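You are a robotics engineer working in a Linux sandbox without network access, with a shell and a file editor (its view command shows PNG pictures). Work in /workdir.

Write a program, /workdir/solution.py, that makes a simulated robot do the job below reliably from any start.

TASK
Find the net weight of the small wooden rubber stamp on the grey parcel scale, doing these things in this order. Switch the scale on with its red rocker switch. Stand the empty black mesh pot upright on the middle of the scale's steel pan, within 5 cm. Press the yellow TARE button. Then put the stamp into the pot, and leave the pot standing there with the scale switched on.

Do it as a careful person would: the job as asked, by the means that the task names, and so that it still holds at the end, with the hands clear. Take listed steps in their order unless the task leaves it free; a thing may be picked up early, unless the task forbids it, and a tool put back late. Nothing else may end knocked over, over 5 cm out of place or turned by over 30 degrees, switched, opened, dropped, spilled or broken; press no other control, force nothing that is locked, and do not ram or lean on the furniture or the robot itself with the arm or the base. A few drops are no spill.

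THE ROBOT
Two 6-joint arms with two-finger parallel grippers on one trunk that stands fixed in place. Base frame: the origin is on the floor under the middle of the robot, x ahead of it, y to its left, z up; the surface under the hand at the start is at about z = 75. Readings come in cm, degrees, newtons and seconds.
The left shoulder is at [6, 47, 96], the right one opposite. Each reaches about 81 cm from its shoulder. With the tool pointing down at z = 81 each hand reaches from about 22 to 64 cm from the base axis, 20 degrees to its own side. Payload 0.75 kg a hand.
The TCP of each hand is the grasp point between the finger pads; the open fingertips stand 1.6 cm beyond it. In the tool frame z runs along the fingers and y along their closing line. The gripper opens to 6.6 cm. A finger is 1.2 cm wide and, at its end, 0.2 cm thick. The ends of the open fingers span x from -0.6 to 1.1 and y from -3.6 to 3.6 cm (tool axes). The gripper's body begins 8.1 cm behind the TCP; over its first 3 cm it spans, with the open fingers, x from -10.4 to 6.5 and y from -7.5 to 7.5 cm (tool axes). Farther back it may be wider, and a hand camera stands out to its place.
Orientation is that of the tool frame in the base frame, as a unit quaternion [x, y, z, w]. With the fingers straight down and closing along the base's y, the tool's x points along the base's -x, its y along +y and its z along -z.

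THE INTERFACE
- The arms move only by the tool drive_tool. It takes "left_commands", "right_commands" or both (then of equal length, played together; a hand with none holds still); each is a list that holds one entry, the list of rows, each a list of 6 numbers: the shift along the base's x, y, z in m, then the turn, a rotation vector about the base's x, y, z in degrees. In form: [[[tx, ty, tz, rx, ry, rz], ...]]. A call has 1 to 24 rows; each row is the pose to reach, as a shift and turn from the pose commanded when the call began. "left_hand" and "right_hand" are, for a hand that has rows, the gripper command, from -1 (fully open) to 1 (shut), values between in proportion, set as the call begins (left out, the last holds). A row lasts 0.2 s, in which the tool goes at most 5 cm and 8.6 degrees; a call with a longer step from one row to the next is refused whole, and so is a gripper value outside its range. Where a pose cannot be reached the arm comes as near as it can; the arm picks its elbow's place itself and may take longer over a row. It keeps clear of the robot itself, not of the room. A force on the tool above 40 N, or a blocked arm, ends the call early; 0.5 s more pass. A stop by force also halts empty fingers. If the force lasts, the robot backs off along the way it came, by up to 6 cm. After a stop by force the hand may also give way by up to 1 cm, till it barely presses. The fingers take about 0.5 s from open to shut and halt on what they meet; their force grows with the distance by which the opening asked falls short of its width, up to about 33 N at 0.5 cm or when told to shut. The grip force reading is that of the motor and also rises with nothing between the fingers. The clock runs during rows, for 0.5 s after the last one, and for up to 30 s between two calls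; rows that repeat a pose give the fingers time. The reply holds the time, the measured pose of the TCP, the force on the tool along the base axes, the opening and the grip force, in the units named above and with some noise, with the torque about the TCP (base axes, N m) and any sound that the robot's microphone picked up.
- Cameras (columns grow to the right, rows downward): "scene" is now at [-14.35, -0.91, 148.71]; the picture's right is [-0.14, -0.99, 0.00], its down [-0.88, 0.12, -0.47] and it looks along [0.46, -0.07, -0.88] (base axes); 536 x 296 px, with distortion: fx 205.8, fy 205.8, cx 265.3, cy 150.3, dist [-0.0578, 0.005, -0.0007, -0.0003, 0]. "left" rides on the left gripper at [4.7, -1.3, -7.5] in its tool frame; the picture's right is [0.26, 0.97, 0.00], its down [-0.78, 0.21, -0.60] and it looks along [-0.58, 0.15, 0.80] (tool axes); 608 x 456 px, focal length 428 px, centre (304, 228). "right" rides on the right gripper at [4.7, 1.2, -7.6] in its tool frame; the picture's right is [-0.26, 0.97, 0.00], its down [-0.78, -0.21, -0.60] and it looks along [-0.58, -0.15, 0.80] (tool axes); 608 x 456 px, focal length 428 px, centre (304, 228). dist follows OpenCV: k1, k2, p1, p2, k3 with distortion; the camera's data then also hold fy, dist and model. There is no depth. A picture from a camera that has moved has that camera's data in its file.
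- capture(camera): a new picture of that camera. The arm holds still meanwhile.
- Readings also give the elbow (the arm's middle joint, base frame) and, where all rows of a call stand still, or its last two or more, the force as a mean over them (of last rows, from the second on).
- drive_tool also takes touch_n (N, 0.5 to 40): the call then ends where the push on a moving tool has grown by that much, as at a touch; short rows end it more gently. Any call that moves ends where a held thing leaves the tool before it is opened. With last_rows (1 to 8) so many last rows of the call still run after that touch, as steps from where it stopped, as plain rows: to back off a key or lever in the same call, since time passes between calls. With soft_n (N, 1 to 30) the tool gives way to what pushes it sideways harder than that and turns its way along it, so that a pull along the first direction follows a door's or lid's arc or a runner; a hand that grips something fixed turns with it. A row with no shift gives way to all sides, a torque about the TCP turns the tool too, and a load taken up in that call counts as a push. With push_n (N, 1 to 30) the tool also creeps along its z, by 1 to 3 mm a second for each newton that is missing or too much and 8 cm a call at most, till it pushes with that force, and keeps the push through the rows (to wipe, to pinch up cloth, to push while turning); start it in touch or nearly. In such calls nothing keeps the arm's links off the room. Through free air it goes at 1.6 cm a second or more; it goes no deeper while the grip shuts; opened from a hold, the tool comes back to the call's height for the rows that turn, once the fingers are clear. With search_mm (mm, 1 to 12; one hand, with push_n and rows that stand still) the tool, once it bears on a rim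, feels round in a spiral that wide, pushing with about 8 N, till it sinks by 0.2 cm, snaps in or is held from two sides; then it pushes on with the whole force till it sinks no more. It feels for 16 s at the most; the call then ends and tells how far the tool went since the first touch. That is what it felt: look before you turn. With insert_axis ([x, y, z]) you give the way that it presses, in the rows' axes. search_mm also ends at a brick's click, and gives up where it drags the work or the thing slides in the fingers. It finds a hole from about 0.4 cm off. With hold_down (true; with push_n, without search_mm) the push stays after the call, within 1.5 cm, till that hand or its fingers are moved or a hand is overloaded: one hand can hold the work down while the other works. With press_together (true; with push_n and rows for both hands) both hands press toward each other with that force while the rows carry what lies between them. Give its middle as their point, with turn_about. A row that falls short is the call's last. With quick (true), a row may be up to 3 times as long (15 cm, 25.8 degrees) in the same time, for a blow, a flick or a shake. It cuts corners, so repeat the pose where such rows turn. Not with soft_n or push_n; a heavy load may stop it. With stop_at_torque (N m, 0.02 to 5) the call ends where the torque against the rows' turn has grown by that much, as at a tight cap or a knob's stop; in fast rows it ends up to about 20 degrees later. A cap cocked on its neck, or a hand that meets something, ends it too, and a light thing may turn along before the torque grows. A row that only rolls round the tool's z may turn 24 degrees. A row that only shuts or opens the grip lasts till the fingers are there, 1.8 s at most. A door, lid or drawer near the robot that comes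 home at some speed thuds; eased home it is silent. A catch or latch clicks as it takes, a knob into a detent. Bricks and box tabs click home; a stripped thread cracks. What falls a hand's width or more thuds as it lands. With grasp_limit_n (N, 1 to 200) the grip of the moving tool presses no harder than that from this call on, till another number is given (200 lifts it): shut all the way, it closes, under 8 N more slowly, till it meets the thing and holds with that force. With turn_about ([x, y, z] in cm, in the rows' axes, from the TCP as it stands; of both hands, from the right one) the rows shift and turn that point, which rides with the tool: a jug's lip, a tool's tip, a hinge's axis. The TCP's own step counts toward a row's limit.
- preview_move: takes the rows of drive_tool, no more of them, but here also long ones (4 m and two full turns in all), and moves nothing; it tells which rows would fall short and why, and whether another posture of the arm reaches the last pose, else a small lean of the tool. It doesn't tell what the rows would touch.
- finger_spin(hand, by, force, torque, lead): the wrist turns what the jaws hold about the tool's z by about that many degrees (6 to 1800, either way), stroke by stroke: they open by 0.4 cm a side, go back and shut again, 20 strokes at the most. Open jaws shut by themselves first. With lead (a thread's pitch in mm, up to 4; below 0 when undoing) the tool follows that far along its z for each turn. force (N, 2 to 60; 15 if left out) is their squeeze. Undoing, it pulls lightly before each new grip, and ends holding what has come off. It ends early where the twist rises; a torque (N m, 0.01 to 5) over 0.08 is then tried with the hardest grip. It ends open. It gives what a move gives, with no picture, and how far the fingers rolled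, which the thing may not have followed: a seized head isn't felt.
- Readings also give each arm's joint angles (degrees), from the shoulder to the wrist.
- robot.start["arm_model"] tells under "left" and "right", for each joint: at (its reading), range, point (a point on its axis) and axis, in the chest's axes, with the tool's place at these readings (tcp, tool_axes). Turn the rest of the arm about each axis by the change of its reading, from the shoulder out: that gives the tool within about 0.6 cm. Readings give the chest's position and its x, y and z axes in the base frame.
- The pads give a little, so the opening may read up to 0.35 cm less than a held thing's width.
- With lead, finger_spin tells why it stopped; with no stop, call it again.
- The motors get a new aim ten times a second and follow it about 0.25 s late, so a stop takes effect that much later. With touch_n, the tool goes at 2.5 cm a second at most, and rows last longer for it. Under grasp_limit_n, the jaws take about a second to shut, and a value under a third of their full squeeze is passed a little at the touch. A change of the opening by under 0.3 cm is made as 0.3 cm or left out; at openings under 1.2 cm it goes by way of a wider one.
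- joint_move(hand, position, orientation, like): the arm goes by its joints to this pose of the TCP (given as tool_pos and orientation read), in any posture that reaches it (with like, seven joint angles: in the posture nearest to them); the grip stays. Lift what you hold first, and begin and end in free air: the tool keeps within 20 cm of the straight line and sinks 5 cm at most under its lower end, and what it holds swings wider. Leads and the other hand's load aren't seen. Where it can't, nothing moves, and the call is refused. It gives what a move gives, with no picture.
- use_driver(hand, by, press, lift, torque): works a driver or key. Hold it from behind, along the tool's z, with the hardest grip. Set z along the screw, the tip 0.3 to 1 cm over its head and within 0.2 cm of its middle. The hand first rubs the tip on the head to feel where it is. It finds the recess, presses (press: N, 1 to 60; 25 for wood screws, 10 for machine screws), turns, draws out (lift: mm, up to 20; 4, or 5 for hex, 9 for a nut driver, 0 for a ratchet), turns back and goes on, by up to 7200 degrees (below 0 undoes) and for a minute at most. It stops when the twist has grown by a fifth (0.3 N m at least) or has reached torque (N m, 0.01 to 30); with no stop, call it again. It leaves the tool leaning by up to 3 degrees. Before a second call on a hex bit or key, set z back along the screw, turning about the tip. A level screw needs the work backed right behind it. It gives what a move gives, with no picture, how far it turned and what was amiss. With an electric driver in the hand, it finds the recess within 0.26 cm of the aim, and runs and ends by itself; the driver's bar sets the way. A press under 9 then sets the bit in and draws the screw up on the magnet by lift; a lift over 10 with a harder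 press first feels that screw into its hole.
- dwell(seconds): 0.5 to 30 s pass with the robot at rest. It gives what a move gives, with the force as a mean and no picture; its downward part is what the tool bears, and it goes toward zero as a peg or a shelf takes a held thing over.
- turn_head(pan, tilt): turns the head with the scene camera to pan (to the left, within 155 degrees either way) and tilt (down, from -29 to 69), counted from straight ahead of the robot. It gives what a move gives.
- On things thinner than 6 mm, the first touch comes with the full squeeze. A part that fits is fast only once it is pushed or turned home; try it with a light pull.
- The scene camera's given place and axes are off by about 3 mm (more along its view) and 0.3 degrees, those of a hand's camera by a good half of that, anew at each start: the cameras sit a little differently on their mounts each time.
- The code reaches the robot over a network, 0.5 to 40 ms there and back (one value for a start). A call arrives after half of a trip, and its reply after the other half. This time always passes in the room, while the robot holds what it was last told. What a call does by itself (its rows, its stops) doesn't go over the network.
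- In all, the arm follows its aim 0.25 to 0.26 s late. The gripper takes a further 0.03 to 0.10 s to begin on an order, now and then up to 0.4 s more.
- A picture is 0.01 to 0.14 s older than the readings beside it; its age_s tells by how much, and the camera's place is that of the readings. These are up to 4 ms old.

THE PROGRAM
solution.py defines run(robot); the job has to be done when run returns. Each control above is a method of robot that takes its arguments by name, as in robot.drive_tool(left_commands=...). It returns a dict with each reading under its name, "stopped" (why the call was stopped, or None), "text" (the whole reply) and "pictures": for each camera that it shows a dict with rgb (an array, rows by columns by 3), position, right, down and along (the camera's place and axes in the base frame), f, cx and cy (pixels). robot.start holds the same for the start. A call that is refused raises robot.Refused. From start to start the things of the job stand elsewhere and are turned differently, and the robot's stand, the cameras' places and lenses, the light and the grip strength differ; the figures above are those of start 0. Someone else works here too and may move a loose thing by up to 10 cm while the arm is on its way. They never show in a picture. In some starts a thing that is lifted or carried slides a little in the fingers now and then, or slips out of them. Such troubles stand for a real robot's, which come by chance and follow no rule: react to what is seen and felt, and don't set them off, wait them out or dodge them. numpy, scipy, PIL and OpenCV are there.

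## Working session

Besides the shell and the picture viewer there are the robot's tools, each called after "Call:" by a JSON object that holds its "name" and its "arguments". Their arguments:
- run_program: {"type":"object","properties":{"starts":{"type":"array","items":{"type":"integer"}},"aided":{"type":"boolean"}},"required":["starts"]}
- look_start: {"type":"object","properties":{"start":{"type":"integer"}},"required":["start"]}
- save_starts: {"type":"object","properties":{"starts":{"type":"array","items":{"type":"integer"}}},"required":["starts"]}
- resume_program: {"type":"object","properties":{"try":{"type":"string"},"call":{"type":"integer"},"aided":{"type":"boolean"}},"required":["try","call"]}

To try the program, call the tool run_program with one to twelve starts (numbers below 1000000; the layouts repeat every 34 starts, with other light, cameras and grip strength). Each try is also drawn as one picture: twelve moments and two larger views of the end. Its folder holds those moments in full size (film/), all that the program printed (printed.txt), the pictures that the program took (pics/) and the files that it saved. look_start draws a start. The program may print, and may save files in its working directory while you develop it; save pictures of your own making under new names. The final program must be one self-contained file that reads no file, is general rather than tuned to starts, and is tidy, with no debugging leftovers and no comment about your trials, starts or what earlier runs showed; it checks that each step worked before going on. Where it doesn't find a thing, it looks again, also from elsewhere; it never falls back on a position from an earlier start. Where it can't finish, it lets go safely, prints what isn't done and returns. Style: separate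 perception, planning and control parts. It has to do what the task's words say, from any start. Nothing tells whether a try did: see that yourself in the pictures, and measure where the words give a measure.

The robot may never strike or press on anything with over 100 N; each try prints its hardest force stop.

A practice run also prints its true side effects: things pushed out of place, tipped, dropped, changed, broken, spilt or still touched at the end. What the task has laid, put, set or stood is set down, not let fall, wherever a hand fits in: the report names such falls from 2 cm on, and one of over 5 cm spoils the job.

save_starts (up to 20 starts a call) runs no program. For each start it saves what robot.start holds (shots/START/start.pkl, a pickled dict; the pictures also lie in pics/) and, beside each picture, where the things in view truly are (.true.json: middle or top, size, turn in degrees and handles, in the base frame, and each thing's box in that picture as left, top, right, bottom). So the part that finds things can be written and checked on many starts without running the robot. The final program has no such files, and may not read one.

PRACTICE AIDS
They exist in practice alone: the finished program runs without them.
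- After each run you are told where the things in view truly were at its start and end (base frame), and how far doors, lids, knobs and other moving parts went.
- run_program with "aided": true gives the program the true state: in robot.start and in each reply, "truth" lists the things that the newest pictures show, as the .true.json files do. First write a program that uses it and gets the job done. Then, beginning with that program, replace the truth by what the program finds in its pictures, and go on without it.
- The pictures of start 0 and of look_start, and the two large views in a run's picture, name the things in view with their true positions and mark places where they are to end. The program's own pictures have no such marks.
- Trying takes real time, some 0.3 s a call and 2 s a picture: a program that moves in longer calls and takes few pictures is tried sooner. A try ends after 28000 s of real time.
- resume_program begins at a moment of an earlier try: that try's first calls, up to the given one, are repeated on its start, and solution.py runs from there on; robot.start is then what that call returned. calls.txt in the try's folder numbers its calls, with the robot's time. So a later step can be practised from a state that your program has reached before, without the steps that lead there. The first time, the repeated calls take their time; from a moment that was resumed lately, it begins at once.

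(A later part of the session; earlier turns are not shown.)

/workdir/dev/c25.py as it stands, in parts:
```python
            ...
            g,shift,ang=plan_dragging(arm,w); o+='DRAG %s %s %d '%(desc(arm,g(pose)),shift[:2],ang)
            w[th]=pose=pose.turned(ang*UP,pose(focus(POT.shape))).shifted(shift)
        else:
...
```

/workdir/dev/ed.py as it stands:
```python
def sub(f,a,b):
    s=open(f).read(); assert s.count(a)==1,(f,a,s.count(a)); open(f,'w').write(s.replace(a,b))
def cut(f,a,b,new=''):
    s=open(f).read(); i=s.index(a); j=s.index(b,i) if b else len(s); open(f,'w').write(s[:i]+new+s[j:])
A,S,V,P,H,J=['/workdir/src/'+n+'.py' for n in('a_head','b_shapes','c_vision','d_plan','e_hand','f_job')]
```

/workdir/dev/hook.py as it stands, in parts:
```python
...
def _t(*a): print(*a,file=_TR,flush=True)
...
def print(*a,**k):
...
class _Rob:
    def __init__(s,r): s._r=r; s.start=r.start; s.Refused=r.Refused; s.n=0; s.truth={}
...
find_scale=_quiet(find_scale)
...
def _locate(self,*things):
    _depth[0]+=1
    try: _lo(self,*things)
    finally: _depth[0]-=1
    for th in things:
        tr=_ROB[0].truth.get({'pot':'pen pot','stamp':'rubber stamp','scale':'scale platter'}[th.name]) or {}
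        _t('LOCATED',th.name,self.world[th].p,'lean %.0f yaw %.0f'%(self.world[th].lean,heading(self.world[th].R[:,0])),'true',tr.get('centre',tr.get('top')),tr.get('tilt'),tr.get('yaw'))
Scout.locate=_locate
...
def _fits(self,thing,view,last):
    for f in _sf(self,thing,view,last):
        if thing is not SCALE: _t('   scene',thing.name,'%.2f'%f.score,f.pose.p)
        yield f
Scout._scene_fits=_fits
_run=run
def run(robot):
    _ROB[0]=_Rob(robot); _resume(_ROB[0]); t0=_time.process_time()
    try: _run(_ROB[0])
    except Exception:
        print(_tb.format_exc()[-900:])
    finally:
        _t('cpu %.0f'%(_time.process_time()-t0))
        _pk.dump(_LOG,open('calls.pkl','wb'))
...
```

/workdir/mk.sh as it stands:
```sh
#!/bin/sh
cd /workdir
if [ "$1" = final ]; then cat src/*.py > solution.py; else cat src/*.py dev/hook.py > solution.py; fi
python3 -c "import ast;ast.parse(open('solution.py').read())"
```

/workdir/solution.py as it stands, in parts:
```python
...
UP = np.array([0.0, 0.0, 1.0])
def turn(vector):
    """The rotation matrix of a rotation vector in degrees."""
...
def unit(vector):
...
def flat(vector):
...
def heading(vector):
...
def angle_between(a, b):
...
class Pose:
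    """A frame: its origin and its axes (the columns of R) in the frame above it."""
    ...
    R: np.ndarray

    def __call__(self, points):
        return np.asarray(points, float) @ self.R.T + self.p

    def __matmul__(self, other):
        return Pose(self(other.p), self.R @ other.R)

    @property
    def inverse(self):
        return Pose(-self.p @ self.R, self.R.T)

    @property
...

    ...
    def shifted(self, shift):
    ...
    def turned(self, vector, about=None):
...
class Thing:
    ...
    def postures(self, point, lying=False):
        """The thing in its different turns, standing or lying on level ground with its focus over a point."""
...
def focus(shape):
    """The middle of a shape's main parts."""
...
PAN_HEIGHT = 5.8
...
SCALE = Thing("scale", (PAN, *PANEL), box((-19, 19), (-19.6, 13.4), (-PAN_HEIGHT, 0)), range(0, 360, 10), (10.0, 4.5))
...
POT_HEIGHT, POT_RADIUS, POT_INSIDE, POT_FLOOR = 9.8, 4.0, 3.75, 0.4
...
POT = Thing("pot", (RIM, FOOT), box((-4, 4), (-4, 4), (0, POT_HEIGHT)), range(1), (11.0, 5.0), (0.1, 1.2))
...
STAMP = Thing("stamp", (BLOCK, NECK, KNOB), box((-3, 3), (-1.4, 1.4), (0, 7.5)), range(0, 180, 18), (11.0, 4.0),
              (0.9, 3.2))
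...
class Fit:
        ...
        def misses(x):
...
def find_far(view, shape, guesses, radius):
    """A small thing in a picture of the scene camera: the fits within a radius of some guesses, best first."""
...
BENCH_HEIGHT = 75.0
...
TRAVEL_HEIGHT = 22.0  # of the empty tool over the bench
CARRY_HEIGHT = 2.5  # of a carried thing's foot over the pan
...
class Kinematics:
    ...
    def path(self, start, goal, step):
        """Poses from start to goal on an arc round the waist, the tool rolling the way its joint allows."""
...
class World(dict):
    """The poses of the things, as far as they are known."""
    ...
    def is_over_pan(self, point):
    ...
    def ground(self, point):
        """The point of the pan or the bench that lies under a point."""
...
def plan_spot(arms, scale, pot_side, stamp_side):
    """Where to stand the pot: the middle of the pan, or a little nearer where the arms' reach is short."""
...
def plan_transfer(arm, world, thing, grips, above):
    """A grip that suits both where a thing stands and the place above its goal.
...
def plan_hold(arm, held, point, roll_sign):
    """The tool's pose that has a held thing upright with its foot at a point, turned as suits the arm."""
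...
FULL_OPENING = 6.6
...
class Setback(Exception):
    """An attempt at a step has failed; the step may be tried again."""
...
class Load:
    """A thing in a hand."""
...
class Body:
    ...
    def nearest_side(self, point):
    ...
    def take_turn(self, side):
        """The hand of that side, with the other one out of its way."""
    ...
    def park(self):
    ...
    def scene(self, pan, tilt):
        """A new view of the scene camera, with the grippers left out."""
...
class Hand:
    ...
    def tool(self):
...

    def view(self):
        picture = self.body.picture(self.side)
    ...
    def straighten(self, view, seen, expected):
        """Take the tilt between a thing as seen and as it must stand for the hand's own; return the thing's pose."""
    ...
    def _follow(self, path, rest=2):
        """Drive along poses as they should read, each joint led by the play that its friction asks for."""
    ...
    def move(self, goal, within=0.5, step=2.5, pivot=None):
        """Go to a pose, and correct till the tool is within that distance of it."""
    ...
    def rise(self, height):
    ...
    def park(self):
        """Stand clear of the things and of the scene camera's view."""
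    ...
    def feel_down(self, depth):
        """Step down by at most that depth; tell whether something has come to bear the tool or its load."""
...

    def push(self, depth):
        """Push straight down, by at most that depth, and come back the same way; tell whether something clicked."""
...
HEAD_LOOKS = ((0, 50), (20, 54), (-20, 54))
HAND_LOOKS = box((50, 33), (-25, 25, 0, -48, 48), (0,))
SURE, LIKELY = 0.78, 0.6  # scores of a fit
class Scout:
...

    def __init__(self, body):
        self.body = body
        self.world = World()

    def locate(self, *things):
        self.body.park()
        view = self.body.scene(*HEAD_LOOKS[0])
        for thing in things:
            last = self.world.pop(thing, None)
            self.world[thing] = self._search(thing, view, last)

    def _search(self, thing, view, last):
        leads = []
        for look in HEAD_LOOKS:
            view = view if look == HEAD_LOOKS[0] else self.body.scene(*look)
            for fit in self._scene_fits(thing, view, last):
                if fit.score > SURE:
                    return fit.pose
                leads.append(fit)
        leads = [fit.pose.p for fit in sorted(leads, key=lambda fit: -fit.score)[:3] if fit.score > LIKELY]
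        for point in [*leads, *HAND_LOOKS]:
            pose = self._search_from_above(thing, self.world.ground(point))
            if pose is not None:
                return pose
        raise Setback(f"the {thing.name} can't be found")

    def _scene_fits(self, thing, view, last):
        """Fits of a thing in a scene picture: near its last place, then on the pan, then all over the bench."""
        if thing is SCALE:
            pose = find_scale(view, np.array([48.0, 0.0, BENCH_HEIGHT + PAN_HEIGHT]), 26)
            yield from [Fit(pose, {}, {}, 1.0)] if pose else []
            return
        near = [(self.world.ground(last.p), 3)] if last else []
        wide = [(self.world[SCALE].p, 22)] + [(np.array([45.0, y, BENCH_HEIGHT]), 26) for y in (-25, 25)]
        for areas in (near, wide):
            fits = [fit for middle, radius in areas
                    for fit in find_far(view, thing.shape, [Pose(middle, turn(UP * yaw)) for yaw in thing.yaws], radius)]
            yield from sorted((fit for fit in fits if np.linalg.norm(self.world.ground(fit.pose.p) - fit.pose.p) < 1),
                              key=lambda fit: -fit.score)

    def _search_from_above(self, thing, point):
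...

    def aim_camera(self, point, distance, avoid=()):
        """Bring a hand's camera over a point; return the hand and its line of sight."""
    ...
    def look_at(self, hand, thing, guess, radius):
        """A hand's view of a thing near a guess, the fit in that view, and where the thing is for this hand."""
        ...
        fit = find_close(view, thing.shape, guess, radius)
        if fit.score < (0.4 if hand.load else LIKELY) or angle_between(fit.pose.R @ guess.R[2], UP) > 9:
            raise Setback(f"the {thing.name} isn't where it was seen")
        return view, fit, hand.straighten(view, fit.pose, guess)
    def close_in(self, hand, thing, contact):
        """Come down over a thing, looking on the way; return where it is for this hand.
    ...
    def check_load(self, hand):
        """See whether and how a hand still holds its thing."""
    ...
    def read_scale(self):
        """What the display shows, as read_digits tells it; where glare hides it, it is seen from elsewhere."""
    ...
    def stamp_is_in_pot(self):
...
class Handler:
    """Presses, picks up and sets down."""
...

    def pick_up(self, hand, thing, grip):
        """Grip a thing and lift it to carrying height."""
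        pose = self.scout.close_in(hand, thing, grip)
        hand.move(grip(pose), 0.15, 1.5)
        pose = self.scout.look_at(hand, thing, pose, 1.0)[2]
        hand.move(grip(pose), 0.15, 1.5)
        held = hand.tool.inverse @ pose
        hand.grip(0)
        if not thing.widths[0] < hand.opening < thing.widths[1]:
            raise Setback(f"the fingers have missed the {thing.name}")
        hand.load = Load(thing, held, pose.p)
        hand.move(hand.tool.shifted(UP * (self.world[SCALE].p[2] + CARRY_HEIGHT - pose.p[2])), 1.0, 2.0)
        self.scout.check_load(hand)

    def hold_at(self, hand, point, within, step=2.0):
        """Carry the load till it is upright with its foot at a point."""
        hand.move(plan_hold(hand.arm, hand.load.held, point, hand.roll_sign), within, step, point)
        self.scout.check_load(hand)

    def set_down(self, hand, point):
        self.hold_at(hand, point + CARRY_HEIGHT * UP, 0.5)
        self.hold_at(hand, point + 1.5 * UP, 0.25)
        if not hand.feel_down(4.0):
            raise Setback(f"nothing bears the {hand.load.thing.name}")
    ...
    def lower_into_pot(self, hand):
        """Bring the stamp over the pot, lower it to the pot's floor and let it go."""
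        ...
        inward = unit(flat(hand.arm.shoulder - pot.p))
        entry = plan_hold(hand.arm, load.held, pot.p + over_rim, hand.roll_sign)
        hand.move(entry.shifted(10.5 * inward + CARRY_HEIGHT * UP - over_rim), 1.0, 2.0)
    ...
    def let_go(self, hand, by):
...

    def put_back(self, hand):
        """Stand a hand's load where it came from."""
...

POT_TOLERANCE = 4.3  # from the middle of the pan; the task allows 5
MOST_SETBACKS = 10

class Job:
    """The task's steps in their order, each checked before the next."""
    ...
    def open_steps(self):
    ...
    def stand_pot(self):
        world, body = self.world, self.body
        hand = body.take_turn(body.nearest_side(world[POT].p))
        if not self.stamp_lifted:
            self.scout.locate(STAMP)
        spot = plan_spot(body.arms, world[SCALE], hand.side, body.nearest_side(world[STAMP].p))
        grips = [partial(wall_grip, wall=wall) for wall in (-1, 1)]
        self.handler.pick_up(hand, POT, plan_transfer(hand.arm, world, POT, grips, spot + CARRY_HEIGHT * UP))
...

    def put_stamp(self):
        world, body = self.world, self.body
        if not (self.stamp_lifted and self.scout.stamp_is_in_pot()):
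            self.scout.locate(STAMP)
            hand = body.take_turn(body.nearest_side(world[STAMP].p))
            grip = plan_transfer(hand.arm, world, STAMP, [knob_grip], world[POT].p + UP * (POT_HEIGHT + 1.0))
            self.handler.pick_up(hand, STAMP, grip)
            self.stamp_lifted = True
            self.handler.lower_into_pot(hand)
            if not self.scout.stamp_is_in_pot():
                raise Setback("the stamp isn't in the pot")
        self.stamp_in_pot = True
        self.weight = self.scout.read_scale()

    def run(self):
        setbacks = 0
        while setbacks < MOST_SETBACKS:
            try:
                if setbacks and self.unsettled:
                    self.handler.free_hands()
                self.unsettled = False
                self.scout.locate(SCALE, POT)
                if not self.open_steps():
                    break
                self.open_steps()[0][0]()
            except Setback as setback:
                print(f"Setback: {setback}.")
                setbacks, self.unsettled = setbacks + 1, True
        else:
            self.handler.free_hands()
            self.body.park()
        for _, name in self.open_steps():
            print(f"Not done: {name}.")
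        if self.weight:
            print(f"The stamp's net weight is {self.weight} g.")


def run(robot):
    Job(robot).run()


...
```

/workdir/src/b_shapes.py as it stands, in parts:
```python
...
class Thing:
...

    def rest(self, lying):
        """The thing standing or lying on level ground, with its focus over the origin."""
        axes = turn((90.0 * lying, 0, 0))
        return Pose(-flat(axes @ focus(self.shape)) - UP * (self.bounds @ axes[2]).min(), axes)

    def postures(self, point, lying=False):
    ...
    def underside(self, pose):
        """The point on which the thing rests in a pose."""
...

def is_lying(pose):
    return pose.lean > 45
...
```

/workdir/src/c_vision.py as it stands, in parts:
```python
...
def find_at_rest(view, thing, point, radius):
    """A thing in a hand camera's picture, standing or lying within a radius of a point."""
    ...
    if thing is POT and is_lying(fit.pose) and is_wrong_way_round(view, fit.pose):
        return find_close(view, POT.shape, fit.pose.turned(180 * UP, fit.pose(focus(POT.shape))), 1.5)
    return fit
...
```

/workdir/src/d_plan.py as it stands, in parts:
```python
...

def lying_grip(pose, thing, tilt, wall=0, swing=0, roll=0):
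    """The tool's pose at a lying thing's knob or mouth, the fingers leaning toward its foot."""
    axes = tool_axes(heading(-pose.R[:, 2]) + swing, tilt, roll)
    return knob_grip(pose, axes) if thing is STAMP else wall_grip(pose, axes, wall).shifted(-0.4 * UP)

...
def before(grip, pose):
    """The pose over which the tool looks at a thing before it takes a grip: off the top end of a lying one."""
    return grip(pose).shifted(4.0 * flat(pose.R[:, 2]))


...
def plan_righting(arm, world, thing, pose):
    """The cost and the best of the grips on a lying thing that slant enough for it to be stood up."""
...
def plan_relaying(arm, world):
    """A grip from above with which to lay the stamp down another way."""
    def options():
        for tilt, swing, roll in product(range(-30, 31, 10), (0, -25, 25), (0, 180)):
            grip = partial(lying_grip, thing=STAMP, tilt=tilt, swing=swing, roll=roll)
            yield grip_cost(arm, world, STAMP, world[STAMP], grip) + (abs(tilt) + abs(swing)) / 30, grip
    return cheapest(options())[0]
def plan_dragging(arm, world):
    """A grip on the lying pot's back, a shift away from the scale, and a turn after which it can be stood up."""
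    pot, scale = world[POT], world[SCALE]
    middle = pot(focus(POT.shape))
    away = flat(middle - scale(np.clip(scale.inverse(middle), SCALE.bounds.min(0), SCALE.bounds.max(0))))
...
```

```bash
cd /workdir; python3 - <<'E'
import sys; sys.path.insert(0,'dev')
from ed import *
cut(H,'    @property\n    def roll_sign','    def view(self)','')
sub(H,'    def push(self, depth):','''    def drag(self, shift, angle):
        """Shift the tool and then turn it about the vertical, keeping up its push on what it bears on."""
        start, shares = self.reading, np.linspace(0, 1, 25)
        self._follow([start.shifted(shift * share) for share in shares[::2]]
                     + [start.shifted(shift).turned(UP * angle * share) for share in shares])

    def push(self, depth):''')
cut(J,'    def __init__(self, body):\n        self.body = body\n        self.world = World()','    def aim_camera','''    def __init__(self, body):
        self.body = body
        self.world = World()
        self.first_places = {}
        self.misses = {}  # per thing, where a hand has looked for it in vain

    def locate(self, *things):
        self.body.park()
        view = self.body.scene(*HEAD_LOOKS[0])
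        for thing in things:
            last = self.world.pop(thing, None)
            self.world[thing] = self._search(thing, view, last)
            self.first_places.setdefault(thing, thing.underside(self.world[thing]))

    def _search(self, thing, view, last):
        """Look with the head; what it leaves in doubt, or shows lying, is looked at with a hand."""
        leads = []
        for look in HEAD_LOOKS:
            view = view if look == HEAD_LOOKS[0] else self.body.scene(*look)
            for fit in self._scene_fits(thing, view, last):
                missed = np.linalg.norm(fit.pose.p - self.misses.get(thing, np.inf)) < 2.0
                if fit.score > SURE and not missed and not is_lying(fit.pose):
                    return fit.pose
                leads.append(fit)
        points = []
        for fit in sorted(leads, key=lambda fit: -fit.score):
            if fit.score > LIKELY and all(np.linalg.norm(fit.pose.p - point) > 8.0 for point in points):
                points.append(thing.underside(fit.pose))
        for point in [*points[:3], *HAND_LOOKS]:
            pose = self._search_from_above(thing, self.world.ground(point))
            if pose is not None:
                self.misses.pop(thing, None)
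                return pose
        raise Setback(f"the {thing.name} can't be found")

    def _scene_fits(self, thing, view, last):
        """Fits of a thing in a scene picture: standing near its last place, standing anywhere, lying anywhere."""
        if thing is SCALE:
            pose = find_scale(view, np.array([48.0, 0.0, BENCH_HEIGHT + PAN_HEIGHT]), 26)
            yield from [Fit(pose, {}, {}, 1.0)] if pose else []
            return
        near = [(self.world.ground(last.p), 3)] if last else []
        wide = [(self.world[SCALE].p, 22)] + [(np.array([45.0, y, BENCH_HEIGHT]), 26) for y in (-25, 25)]
        for areas, lying in ((near, False), (wide, False), (wide, True)):
            fits = [fit for middle, radius in areas
                    for fit in find_far(view, thing.shape, thing.postures(middle, lying), radius)]
            yield from sorted((fit for fit in fits if self.world.bears(thing, fit.pose)), key=lambda fit: -fit.score)

    def _search_from_above(self, thing, point):
        hand, _ = self.aim_camera(point, 33.0)
        view = hand.view()
        fit = find_at_rest(view, thing, point, 15.0)
        rest = thing.rest(is_lying(fit.pose))
        return hand.straighten(view, fit.pose, rest) if fit.score > 0.7 and tilt_between(fit.pose, rest) < 10 else None

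''')
sub(J,'''or angle_between(fit.pose.R @ guess.R[2], UP) > 9:
''','''or tilt_between(fit.pose, guess) > 9:
            self.misses[thing] = self.world[thing].p
''')
sub(S,'def is_lying(pose):','''def tilt_between(a, b):
    return angle_between(a.R[2], b.R[2])


def is_lying(pose):''')
sub(P,'''    @property
    def pot_offset''','''    def bears(self, thing, pose):
        """Whether a thing in a pose rests on the pan or the bench."""
        point = thing.underside(pose)
        return np.linalg.norm(self.ground(point) - point) < 1.0

    @property
    def pot_offset''')
cut(J,'    def pick_up(self','    def set_down','''    def pick_up(self, hand, thing, grip):
        """Grip a thing and lift it to carrying height."""
        pose = self.scout.close_in(hand, thing, partial(before, grip))
        hand.move(grip(pose), 0.15, 1.5)
        pose = self.scout.look_at(hand, thing, pose, 1.0)[2]
        hand.move(grip(pose), 0.15, 1.5)
        held, place = hand.tool.inverse @ pose, thing.underside(pose)
        hand.grip(0)
        if not thing.widths[0] < hand.opening < thing.widths[1]:
            raise Setback(f"the fingers have missed the {thing.name}")
        hand.load = Load(thing, held, place, is_lying(pose))
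        hand.move(hand.tool.shifted(UP * (self.world[SCALE].p[2] + CARRY_HEIGHT - place[2])), 1.0, 2.0)
        self.scout.check_load(hand)

    def holding_pose(self, hand, point):
        return plan_hold(hand.arm, self.world, hand.load, point, hand.reading)

    def hold_at(self, hand, point, within):
        """Carry the load till its underside is at a point."""
        hand.move(self.holding_pose(hand, point), within, 2.0, point)
        self.scout.check_load(hand)

''')
s=open(J).read(); s=s.replace('plan_hold(hand.arm, load.held, pot.p + over_rim, hand.roll_sign)','self.holding_pose(hand, pot.p + over_rim)'); open(J,'w').write(s)
cut(J,'    def put_back(self','POT_TOLERANCE = ','''    def take_home(self, hand):
        """Lift a hand's load clear of everything, turn it as it is to rest, and set it down on its home."""
        load = hand.load
        past_pot = load.thing is STAMP and self.world.is_over_pan(hand.tool.p)
        height = self.world[SCALE].p[2] + CARRY_HEIGHT + (POT_HEIGHT if past_pot else 3.0)
        hand.rise(height + np.linalg.norm(load.held.p))
        low = load.home + 1.5 * UP
        hand.move(self.holding_pose(hand, low).shifted(UP * (height - low[2])), 1.0, 2.0)
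        self.set_down(hand, load.home)

    def stand_up(self, hand, thing, point):
        """Stand a lying thing on a point; if it lies the wrong way for the hand to do that, only turn it."""
        cost, grip = plan_righting(hand.arm, self.world, thing, self.world[thing])
        awkward = cost > 4.0
        if awkward and thing is POT:
            self.drag_pot(hand)
        else:
            self.pick_up(hand, thing, plan_relaying(hand.arm, self.world) if awkward else grip)
            hand.load.home, hand.load.lying = point, awkward
            self.take_home(hand)

    def drag_pot(self, hand):
        grip, shift, angle = plan_dragging(hand.arm, self.world)
        pot = self.scout.close_in(hand, POT, grip)
        hand.move(grip(pot).shifted(UP), 0.15, 1.5)
        if not hand.feel_down(2.5):
            raise Setback("the fingers have missed the pot")
        hand.grip(FULL_OPENING - 0.5)
        hand.drag(shift, angle)
        self.let_go(hand, FULL_OPENING)

    def free_hands(self):
        """Set down what a setback has left in a hand, and draw back with open fingers."""
        for hand in self.body.hands.values():
            if hand.load and hand.opening > hand.load.thing.widths[0]:
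                try:
                    self.take_home(hand)
                except Setback:
                    hand.feel_down(hand.tool.p[2] - BENCH_HEIGHT)
                    self.let_go(hand, 0.6)
            hand.load = None
            if hand.opening < FULL_OPENING - 0.3:
                hand.grip(max(hand.opening, 3.2))
                hand.rise(BENCH_HEIGHT + TRAVEL_HEIGHT)
                hand.grip(FULL_OPENING)


''')
sub(J,'MOST_SETBACKS = 10','MOST_ATTEMPTS = 18')
sub(J,'''        if not self.stamp_lifted:
            self.scout.locate(STAMP)
        spot = plan_spot(body.arms, world[SCALE], hand.side, body.nearest_side(world[STAMP].p))
''','''        spot = plan_spot(body.arms, world[SCALE], hand.side, body.nearest_side(self.scout.first_places[STAMP]))
        if is_lying(world[POT]):
            self.handler.stand_up(hand, POT, spot)
            return
''')
sub(J,'''        world, body = self.world, self.body
        hand = body.take_turn(body.nearest_side(world[POT].p))
''','''        world, body = self.world, self.body
        if STAMP not in self.scout.first_places:
            self.scout.locate(STAMP)
        hand = body.take_turn(body.nearest_side(world[POT].p))
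''')
cut(J,'    def put_stamp(self):','def run(robot)','''    def put_stamp(self):
        world, body, scout = self.world, self.body, self.scout
        if not (self.stamp_lifted and scout.stamp_is_in_pot()):
            self.stamp_lifted = False
            scout.locate(STAMP)
            hand = body.take_turn(body.nearest_side(world[STAMP].p))
            if is_lying(world[STAMP]):
                vacated = scout.first_places[STAMP], scout.first_places[POT]
                self.handler.stand_up(hand, STAMP, min(vacated, key=lambda p: np.linalg.norm(p - hand.arm.shoulder)))
                return
            grip = plan_transfer(hand.arm, world, STAMP, [knob_grip], world[POT].p + UP * (POT_HEIGHT + 1.0))
            self.handler.pick_up(hand, STAMP, grip)
            self.stamp_lifted = True
            self.handler.lower_into_pot(hand)
            if not scout.stamp_is_in_pot():
                raise Setback("the stamp isn't in the pot")
        self.stamp_in_pot = True
        self.weight = scout.read_scale()

    def attempt_next_step(self):
        """Clear the hands, see how things stand and try the first open step; tell whether the job is done."""
        self.handler.free_hands()
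        self.scout.locate(SCALE, POT)
        for step, _ in self.open_steps():
            step()
            return False
        return True

    def withdraw(self):
        self.handler.free_hands()
        self.body.park()
        return True

    def run(self):
        persist(self.attempt_next_step, MOST_ATTEMPTS)
        persist(self.withdraw, 3)
        for _, name in self.open_steps():
            print(f"Not done: {name}.")
        if self.weight:
            print(f"The stamp's net weight is {self.weight} g.")


def persist(action, attempts):
    """Repeat an action, through setbacks, till it tells that it is done."""
    for _ in range(attempts):
        try:
            if action():
                return
        except Setback as setback:
            print(f"Setback: {setback}.")


''')
s=open('dev/hook.py').read()
s=s.replace("_t('LOCATED',th.name,self.world[th].p,'lean %.0f yaw %.0f'%(self.world[th].lean,heading(self.world[th].R[:,0]))","_t('LOCATED',th.name,th.underside(self.world[th]),'lean %.0f yaw %.0f'%(self.world[th].lean,heading(self.world[th].R[:,0]))")
s=s.replace("'%.2f'%f.score,f.pose.p)\n        yield f","'%.2f'%f.score,thing.underside(f.pose),'lying'*is_lying(f.pose).item()) if f.score>.55 else 0\n        yield f")
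s+='''
_pr=Handler.stand_up
def _su(self,hand,thing,point):
    c,g=plan_righting(hand.arm,self.world,thing,self.world[thing]); _t('STAND_UP',thing.name,hand.side,'cost %.1f'%c,{k:v for k,v in g.keywords.items() if k!='thing'}); return _pr(self,hand,thing,point)
Handler.stand_up=_su
'''
open('dev/hook.py','w').write(s)
E
./mk.sh; cat > dev/x4.py <<'E'
_ji=Job.__init__
def _jinit(self,robot):
    _ji(self,robot); self.switched_on=True
    if robot.start['time']>200: self.tared=True; self.scout.first_places[STAMP]=np.array(_HOME)
Job.__init__=_jinit
_HOME=(45,33,75.)
MOST_ATTEMPTS=4
E
cat dev/x4.py >> solution.py; grep -n "LOCATED stamp" runs/015_start79/trace.txt | head -3; sed -n 150,160p runs/015_start79/calls.txt | cut -c1-100
```

```text
48:LOCATED stamp [60.36 33.42 75.  ] lean 0 yaw 71 true [59.5, 33.7, 78.7] 0 -104.0
71:LOCATED stamp [60.35 33.41 75.  ] lean 0 yaw 71 true [59.5, 33.7, 78.7] 0 -104.0
113:LOCATED stamp [60.38 33.43 75.  ] lean 0 yaw 71 true [59.5, 33.7, 78.7] 0 -104.0
150 237.9 s drive_tool
151 239.2 s drive_tool
152 240.8 s drive_tool
153 242.6 s drive_tool
154 243.7 s drive_tool
155 244.8 s drive_tool
156 247.8 s drive_tool
```

Call:
{"name": "resume_program", "arguments": {"try": "014_start41", "call": 70, "aided": true}}

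```text
start 41: the program ran to its end; ended at 331 s after 56 calls; force stops 0; side effects: pen pot tipped; picture: runs/020_start41/film.png
truly, at the start (base frame, cm): scale switch middle [29.9, 11.1, 79.5], turned to -8.0 degrees (shut -8.0, open 8.0); pen pot middle [57.2, -31.2, 79.9], turned -174.0 degrees; scale platter top [44.2, -3.9, 80.8], turned -174.0 degrees; tare button middle [36.3, 11.8, 79.5], slid to -0.0 (shut 0.0, open 0.3); rubber stamp middle [53.2, 29.4, 78.7], turned 112.0 degrees; parcel scale middle [43.9, -0.9, 77.9], turned -174.0 degrees
truly, at the end (base frame, cm): scale switch middle [29.8, 11.1, 79.5], turned to 8.0 degrees (shut -8.0, open 8.0); pen pot middle [46.7, -25.2, 79.0], turned 16.0 degrees; scale platter top [44.2, -3.9, 80.8], turned -174.0 degrees; tare button middle [36.3, 11.8, 79.5], slid to -0.0 (shut 0.0, open 0.3); rubber stamp middle [53.2, 29.4, 78.7], turned 112.0 degrees; pen pot top [48.0, -29.5, 79.0], turned 16.0 degrees; marker pen middle [45.0, 50.0, 75.9], turned -90.0 degrees
truly, parts that move: scale switch turns from -8 (shut) to 8 (open) degrees: -8 at the start, -8 to 8 on the way, 8 at the end; tare button slides from 0 (shut) to 3 (open) mm: -0 at the start, -0 to -0 on the way, -0 at the end; pressure roller turns from 0 (shut) to 360 (open) degrees: 0 at the start, 0 to 0 on the way, 0 at the end; tape hub turns from 0 (shut) to 360 (open) degrees: 0 at the start, 0 to 0 on the way, 0 at the end
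Setback: the pot isn't where it was seen.
Setback: the pot isn't where it was seen.
Setback: the pot isn't where it was seen.
Setback: the pot isn't where it was seen.
Not done: standing the pot on the middle of the pan.
Not done: pressing TARE.
Not done: putting the stamp into the pot.
```

```bash
cd /workdir; head -42 runs/020*/trace.txt | cut -c1-200; cat dev/mont.py; ls runs/020*/*.jpg
```

```text
 #1 t=122.0 l n=5 d=[0. 0. 0.] g=-1.00 -> [29.1, 44.04, 106.42] F [-2.7, 0.4, -3.5] op 6.57 0.1 e102 
   scene pot 0.56 [32.21 12.28 75.  ] 
   scene pot 0.83 [ 45.3  -20.47  74.99] lying
   scene pot 0.81 [ 48.02 -28.99  75.  ] lying
   scene pot 0.81 [ 48.03 -28.99  75.  ] lying
   scene pot 0.55 [46.2  10.55 75.  ] lying
   scene pot 0.55 [49.28 10.87 75.  ] lying
   scene pot 0.83 [ 44.98 -20.44  74.99] lying
   scene pot 0.82 [ 47.73 -28.99  75.  ] lying
   scene pot 0.82 [ 47.74 -29.01  75.  ] lying
   scene pot 0.55 [45.62 10.43 75.  ] lying
   scene pot 0.55 [42.72 10.08 75.  ] lying
   scene pot 0.89 [ 45.48 -20.51  74.99] lying
   scene pot 0.84 [ 48.15 -29.08  75.  ] lying
   scene pot 0.82 [ 48.17 -29.09  75.  ] lying
   scene pot 0.61 [46.8  15.74 75.  ] lying
   scene pot 0.55 [45.05 10.43 75.  ] lying
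 #10 t=153.2 r n=11 d=[10.88 28.49 -9.31]  -> [39.55, -16.08, 97.31] F [-10.0, -11.3, -0.8] op 6.59 0.0 e93 
   -> p [ 49.72 -29.5   79.73] correction [ 0.99 -0.04  0.  ] tilt 27 q [ 45.  17.  93.  -7.  45. 155.]
LOCATED scale [36.98 12.18 74.97] lean 0 yaw -174 true [44.2, -3.9, 80.8] None -174.0
LOCATED pot [ 46.32 -20.58  75.73] lean 90 yaw -159 true [46.7, -25.2, 79.0] 90 16.0
 #12 t=163.8 r n=12 d=[-10.93 -28.26   8.35]  -> [29.04, -43.9, 105.81] F [12.0, 3.6, 3.6] op 6.59 0.1 e103 
   scene stamp 1.00 [53.53 29.85 74.99] 
LOCATED stamp [53.53 29.85 74.99] lean 0 yaw 110 true [53.2, 29.4, 78.7] 0 112.0
STAND_UP pot right cost 21.1 {'tilt': 40, 'wall': -1}
 #15 t=170.7 r n=12 d=[19.15 18.75 -9.31]  -> [47.75, -25.49, 96.43] F [-16.5, -9.5, -4.9] op 6.59 0.1 e63 
 #16 t=171.8 r n=3 d=[ 0.28  0.04 -2.2 ]  -> [48.1, -25.34, 94.58] F [3.5, 0.6, 6.4] op 6.59 0.0 e66 
fit001_foot find_close #17 score 0.49 rim 0.00/0.00 foot 0.84/1.00 p [ 48.65 -29.47  79.95] lean 90.7 true [46.7, -25.2, 79.0] tilt 90
SETBACK the pot isn't where it was seen
PRINT Setback: the pot isn't where it was seen.
 #18 t=175.4 r n=11 d=[-19.33 -19.04  11.22]  -> [29.22, -44.01, 105.5] F [12.8, 2.8, 3.9] op 6.59 0.1 e103 
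   scene pot 0.57 [32.22 12.28 75.  ] 
   scene pot 0.81 [ 45.14 -20.39  74.99] lying
   scene pot 0.80 [ 47.88 -28.9   75.01] lying
   scene pot 0.80 [ 47.9  -28.92  75.01] lying
   scene pot 0.55 [45.83 10.47 75.  ] lying
   scene pot 0.55 [48.31 10.72 75.  ] lying
   scene pot 0.82 [ 47.81 -29.01  75.  ] lying
   scene pot 0.82 [ 45.03 -20.41  74.99] lying
   scene pot 0.76 [ 47.59 -28.89  75.01] lying
   scene pot 0.55 [42.69 10.06 75.  ] lying
   scene pot 0.55 [45.68 10.44 75.  ] lying
import sys
from PIL import Image, ImageDraw
def mont(files,out,cols=3,scale=1.0):
    ims=[Image.open(f).convert('RGB') for f in files]
    w=int(max(i.width for i in ims)*scale);h=int(max(i.height for i in ims)*scale)
    W=Image.new('RGB',(w*cols,h*((len(ims)+cols-1)//cols)))
    for k,(i,f) in enumerate(zip(ims,files)):
        i=i.resize((int(i.width*scale),int(i.height*scale)),Image.LANCZOS); ImageDraw.Draw(i).text((2,2),'/'.join(f.split('/')[-3:]).replace('pics/',''),fill=(255,0,255))
        W.paste(i,((k%cols)*w,(k//cols)*h))
    W.save(out)
if __name__=='__main__':
    mont(sys.argv[4:],sys.argv[1],int(sys.argv[2]),float(sys.argv[3]))
runs/020_start41/fit001_foot.jpg
runs/020_start41/fit002_foot.jpg
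runs/020_start41/fit003_foot.jpg
runs/020_start41/fit004_foot.jpg
```

View /workdir/runs/020_start41/fit001_foot.jpg

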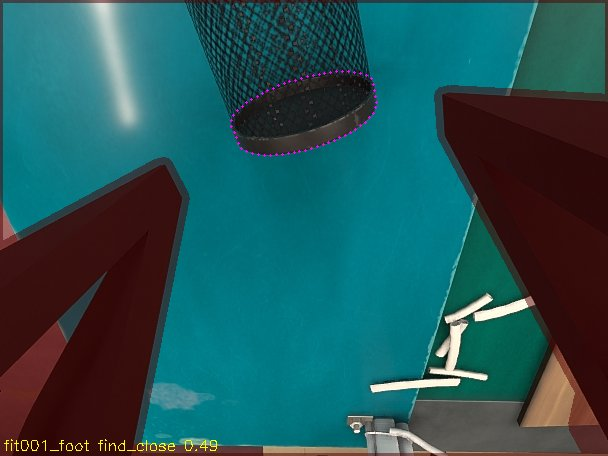

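```bash
cd /workdir; python3 - <<'E'
import sys; sys.path.insert(0,'dev')
from ed import *
sub(S,'''    def rest(self, lying):
        """The thing standing or lying on level ground, with its focus over the origin."""
        axes = turn((90.0 * lying, 0, 0))
        return Pose(-flat(axes @ focus(self.shape)) - UP * (self.bounds @ axes[2]).min(), axes)
''','''    @property
    def middle(self):
        return self.bounds.mean(0)

    def rest(self, lying):
        """The thing standing or lying on level ground, with its middle over the origin."""
        axes = turn((90.0 * lying, 0, 0))
        return Pose(-flat(axes @ self.middle) - UP * (self.bounds @ axes[2]).min(), axes)
''')
sub(V,'fit.pose(focus(POT.shape))','fit.pose(POT.middle)')
sub(P,'middle = pot(focus(POT.shape))','middle = pot(POT.middle)')
sub(P,'''    """The pose over which the tool looks at a thing before it takes a grip: off the top end of a lying one."""
    return grip(pose).shifted(4.0 * flat(pose.R[:, 2]))
''','''    """The pose over which the tool looks at a thing before a grip: drawn back, to see all of a lying one."""
    tool = grip(pose)
    return tool.shifted(4.5 * is_lying(pose) * unit(flat(tool.R[:, 0])))
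''')
sub(P,'def lying_grip(pose, thing, tilt, wall=0, swing=0, roll=0):','def lying_grip(pose, thing, tilt, wall=0, swing=0):')
sub(P,'swing, tilt, roll)\n    return knob_grip','swing, tilt, 0)\n    return knob_grip')
sub(P,'''        for tilt, swing, roll in product(range(-30, 31, 10), (0, -25, 25), (0, 180)):
            grip = partial(lying_grip, thing=STAMP, tilt=tilt, swing=swing, roll=roll)
''','''        for tilt, swing in product(range(-30, 31, 10), (0, -15, 15, -30, 30)):
            grip = partial(lying_grip, thing=STAMP, tilt=tilt, swing=swing)
''')
sub(J,'pot = self.scout.close_in(hand, POT, grip)','pot = self.scout.close_in(hand, POT, partial(before, grip))')
s=open('dev/c25.py').read(); s=s.replace('pose(focus(POT.shape))','pose(POT.middle)'); open('dev/c25.py','w').write(s)
E
./mk.sh;cat dev/x4.py >> solution.py; cd dev;  python3 c25.py | grep -c FAIL;  python3 c25.py | grep RELAY | cut -c1-75
```

```text
0
stamp 1 z75 d32 sw-140 RELAY t0 e112 tw-0 p35 r142 s0.0 c0.0 -> t0 e119 tw-
stamp 2 z75 d54 sw-155 RELAY t10 e60 tw6 p52 r151 s0.0 c2.0 -> t10 e64 tw11
stamp 4 z75 d40 sw112 RELAY t0 e95 tw0 p44 r-115 s0.0 c0.0 -> t0 e105 tw-0 
stamp 5 z75 d40 sw-113 RELAY t20 e91 tw-23 p54 r126 s0.0 c0.0 -> t20 e83 tw
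stamp 6 z75 d49 sw-122 RELAY t0 e68 tw-0 p57 r124 s0.0 c0.0 -> t0 e101 tw-0
stamp 7 z75 d51 sw179 RELAY t10 e71 tw-4 p46 r-160 s0.0 c0.0 -> t10 e62 tw-
stamp 8 z75 d43 sw-158 RELAY t20 e102 tw-12 p19 r-159 s0.1 c12.2 -> t20 e82
stamp 11 z75 d67 sw162 RELAY t30 e26 tw-14 p47 r-153 s1.7 c70.2 -> t30 e36 
stamp 13 z81 d44 sw56 RELAY t0 e89 tw0 p54 r-44 s0.0 c21.5 -> t0 e80 tw-0 p
stamp 14 z75 d33 sw90 RELAY t0 e114 tw0 p34 r-94 s0.0 c0.0 -> t0 e116 tw0 p
stamp 15 z75 d48 sw113 RELAY t0 e72 tw0 p55 r-115 s0.0 c0.0 -> t0 e98 tw0 p
stamp 17 z81 d55 sw103 RELAY t30 e53 tw32 p69 r-98 s0.0 c21.8 -> t30 e100 t
stamp 19 z75 d39 sw-127 RELAY t0 e97 tw-0 p43 r99 s0.0 c0.2 -> t0 e108 tw-0
stamp 20 z75 d44 sw88 RELAY t10 e89 tw-14 p45 r-91 s0.0 c0.0 -> t10 e118 tw
stamp 21 z75 d46 sw6 RELAY t0 e86 tw0 p48 r-6 s0.0 c0.0 -> t0 e83 tw-0 p50 
```

Call:
{"name": "resume_program", "arguments": {"try": "014_start41", "call": 70, "aided": true}}

```text
start 41: the program ran to its end; ended at 396 s after 107 calls; force stops 0; side effects: pen pot tipped; picture: runs/021_start41/film.png
truly, at the start (base frame, cm): scale switch middle [29.9, 11.1, 79.5], turned to -8.0 degrees (shut -8.0, open 8.0); pen pot middle [57.2, -31.2, 79.9], turned -174.0 degrees; scale platter top [44.2, -3.9, 80.8], turned -174.0 degrees; tare button middle [36.3, 11.8, 79.5], slid to -0.0 (shut 0.0, open 0.3); rubber stamp middle [53.2, 29.4, 78.7], turned 112.0 degrees; parcel scale middle [43.9, -0.9, 77.9], turned -174.0 degrees
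truly, at the end (base frame, cm): scale switch middle [29.8, 11.1, 79.5], turned to 8.0 degrees (shut -8.0, open 8.0); pen pot middle [47.2, -27.9, 79.0], turned 84.0 degrees; scale platter top [44.2, -3.9, 80.8], turned -174.0 degrees; tare button middle [36.3, 11.8, 79.5], slid to -0.0 (shut 0.0, open 0.3); rubber stamp middle [53.2, 29.4, 78.7], turned 112.0 degrees; pen pot top [51.7, -28.4, 79.0], turned 84.0 degrees; marker pen middle [45.0, 50.0, 75.9], turned -90.0 degrees
truly, parts that move: scale switch turns from -8 (shut) to 8 (open) degrees: -8 at the start, -8 to 8 on the way, 8 at the end; tare button slides from 0 (shut) to 3 (open) mm: -0 at the start, -0 to -0 on the way, -0 at the end; pressure roller turns from 0 (shut) to 360 (open) degrees: 0 at the start, 0 to 0 on the way, 0 at the end; tape hub turns from 0 (shut) to 360 (open) degrees: 0 at the start, 0 to 0 on the way, 0 at the end
Setback: the pot isn't where it was seen.
Setback: the pot has slipped out of the fingers.
Not done: standing the pot on the middle of the pan.
Not done: pressing TARE.
Not done: putting the stamp into the pot.
```

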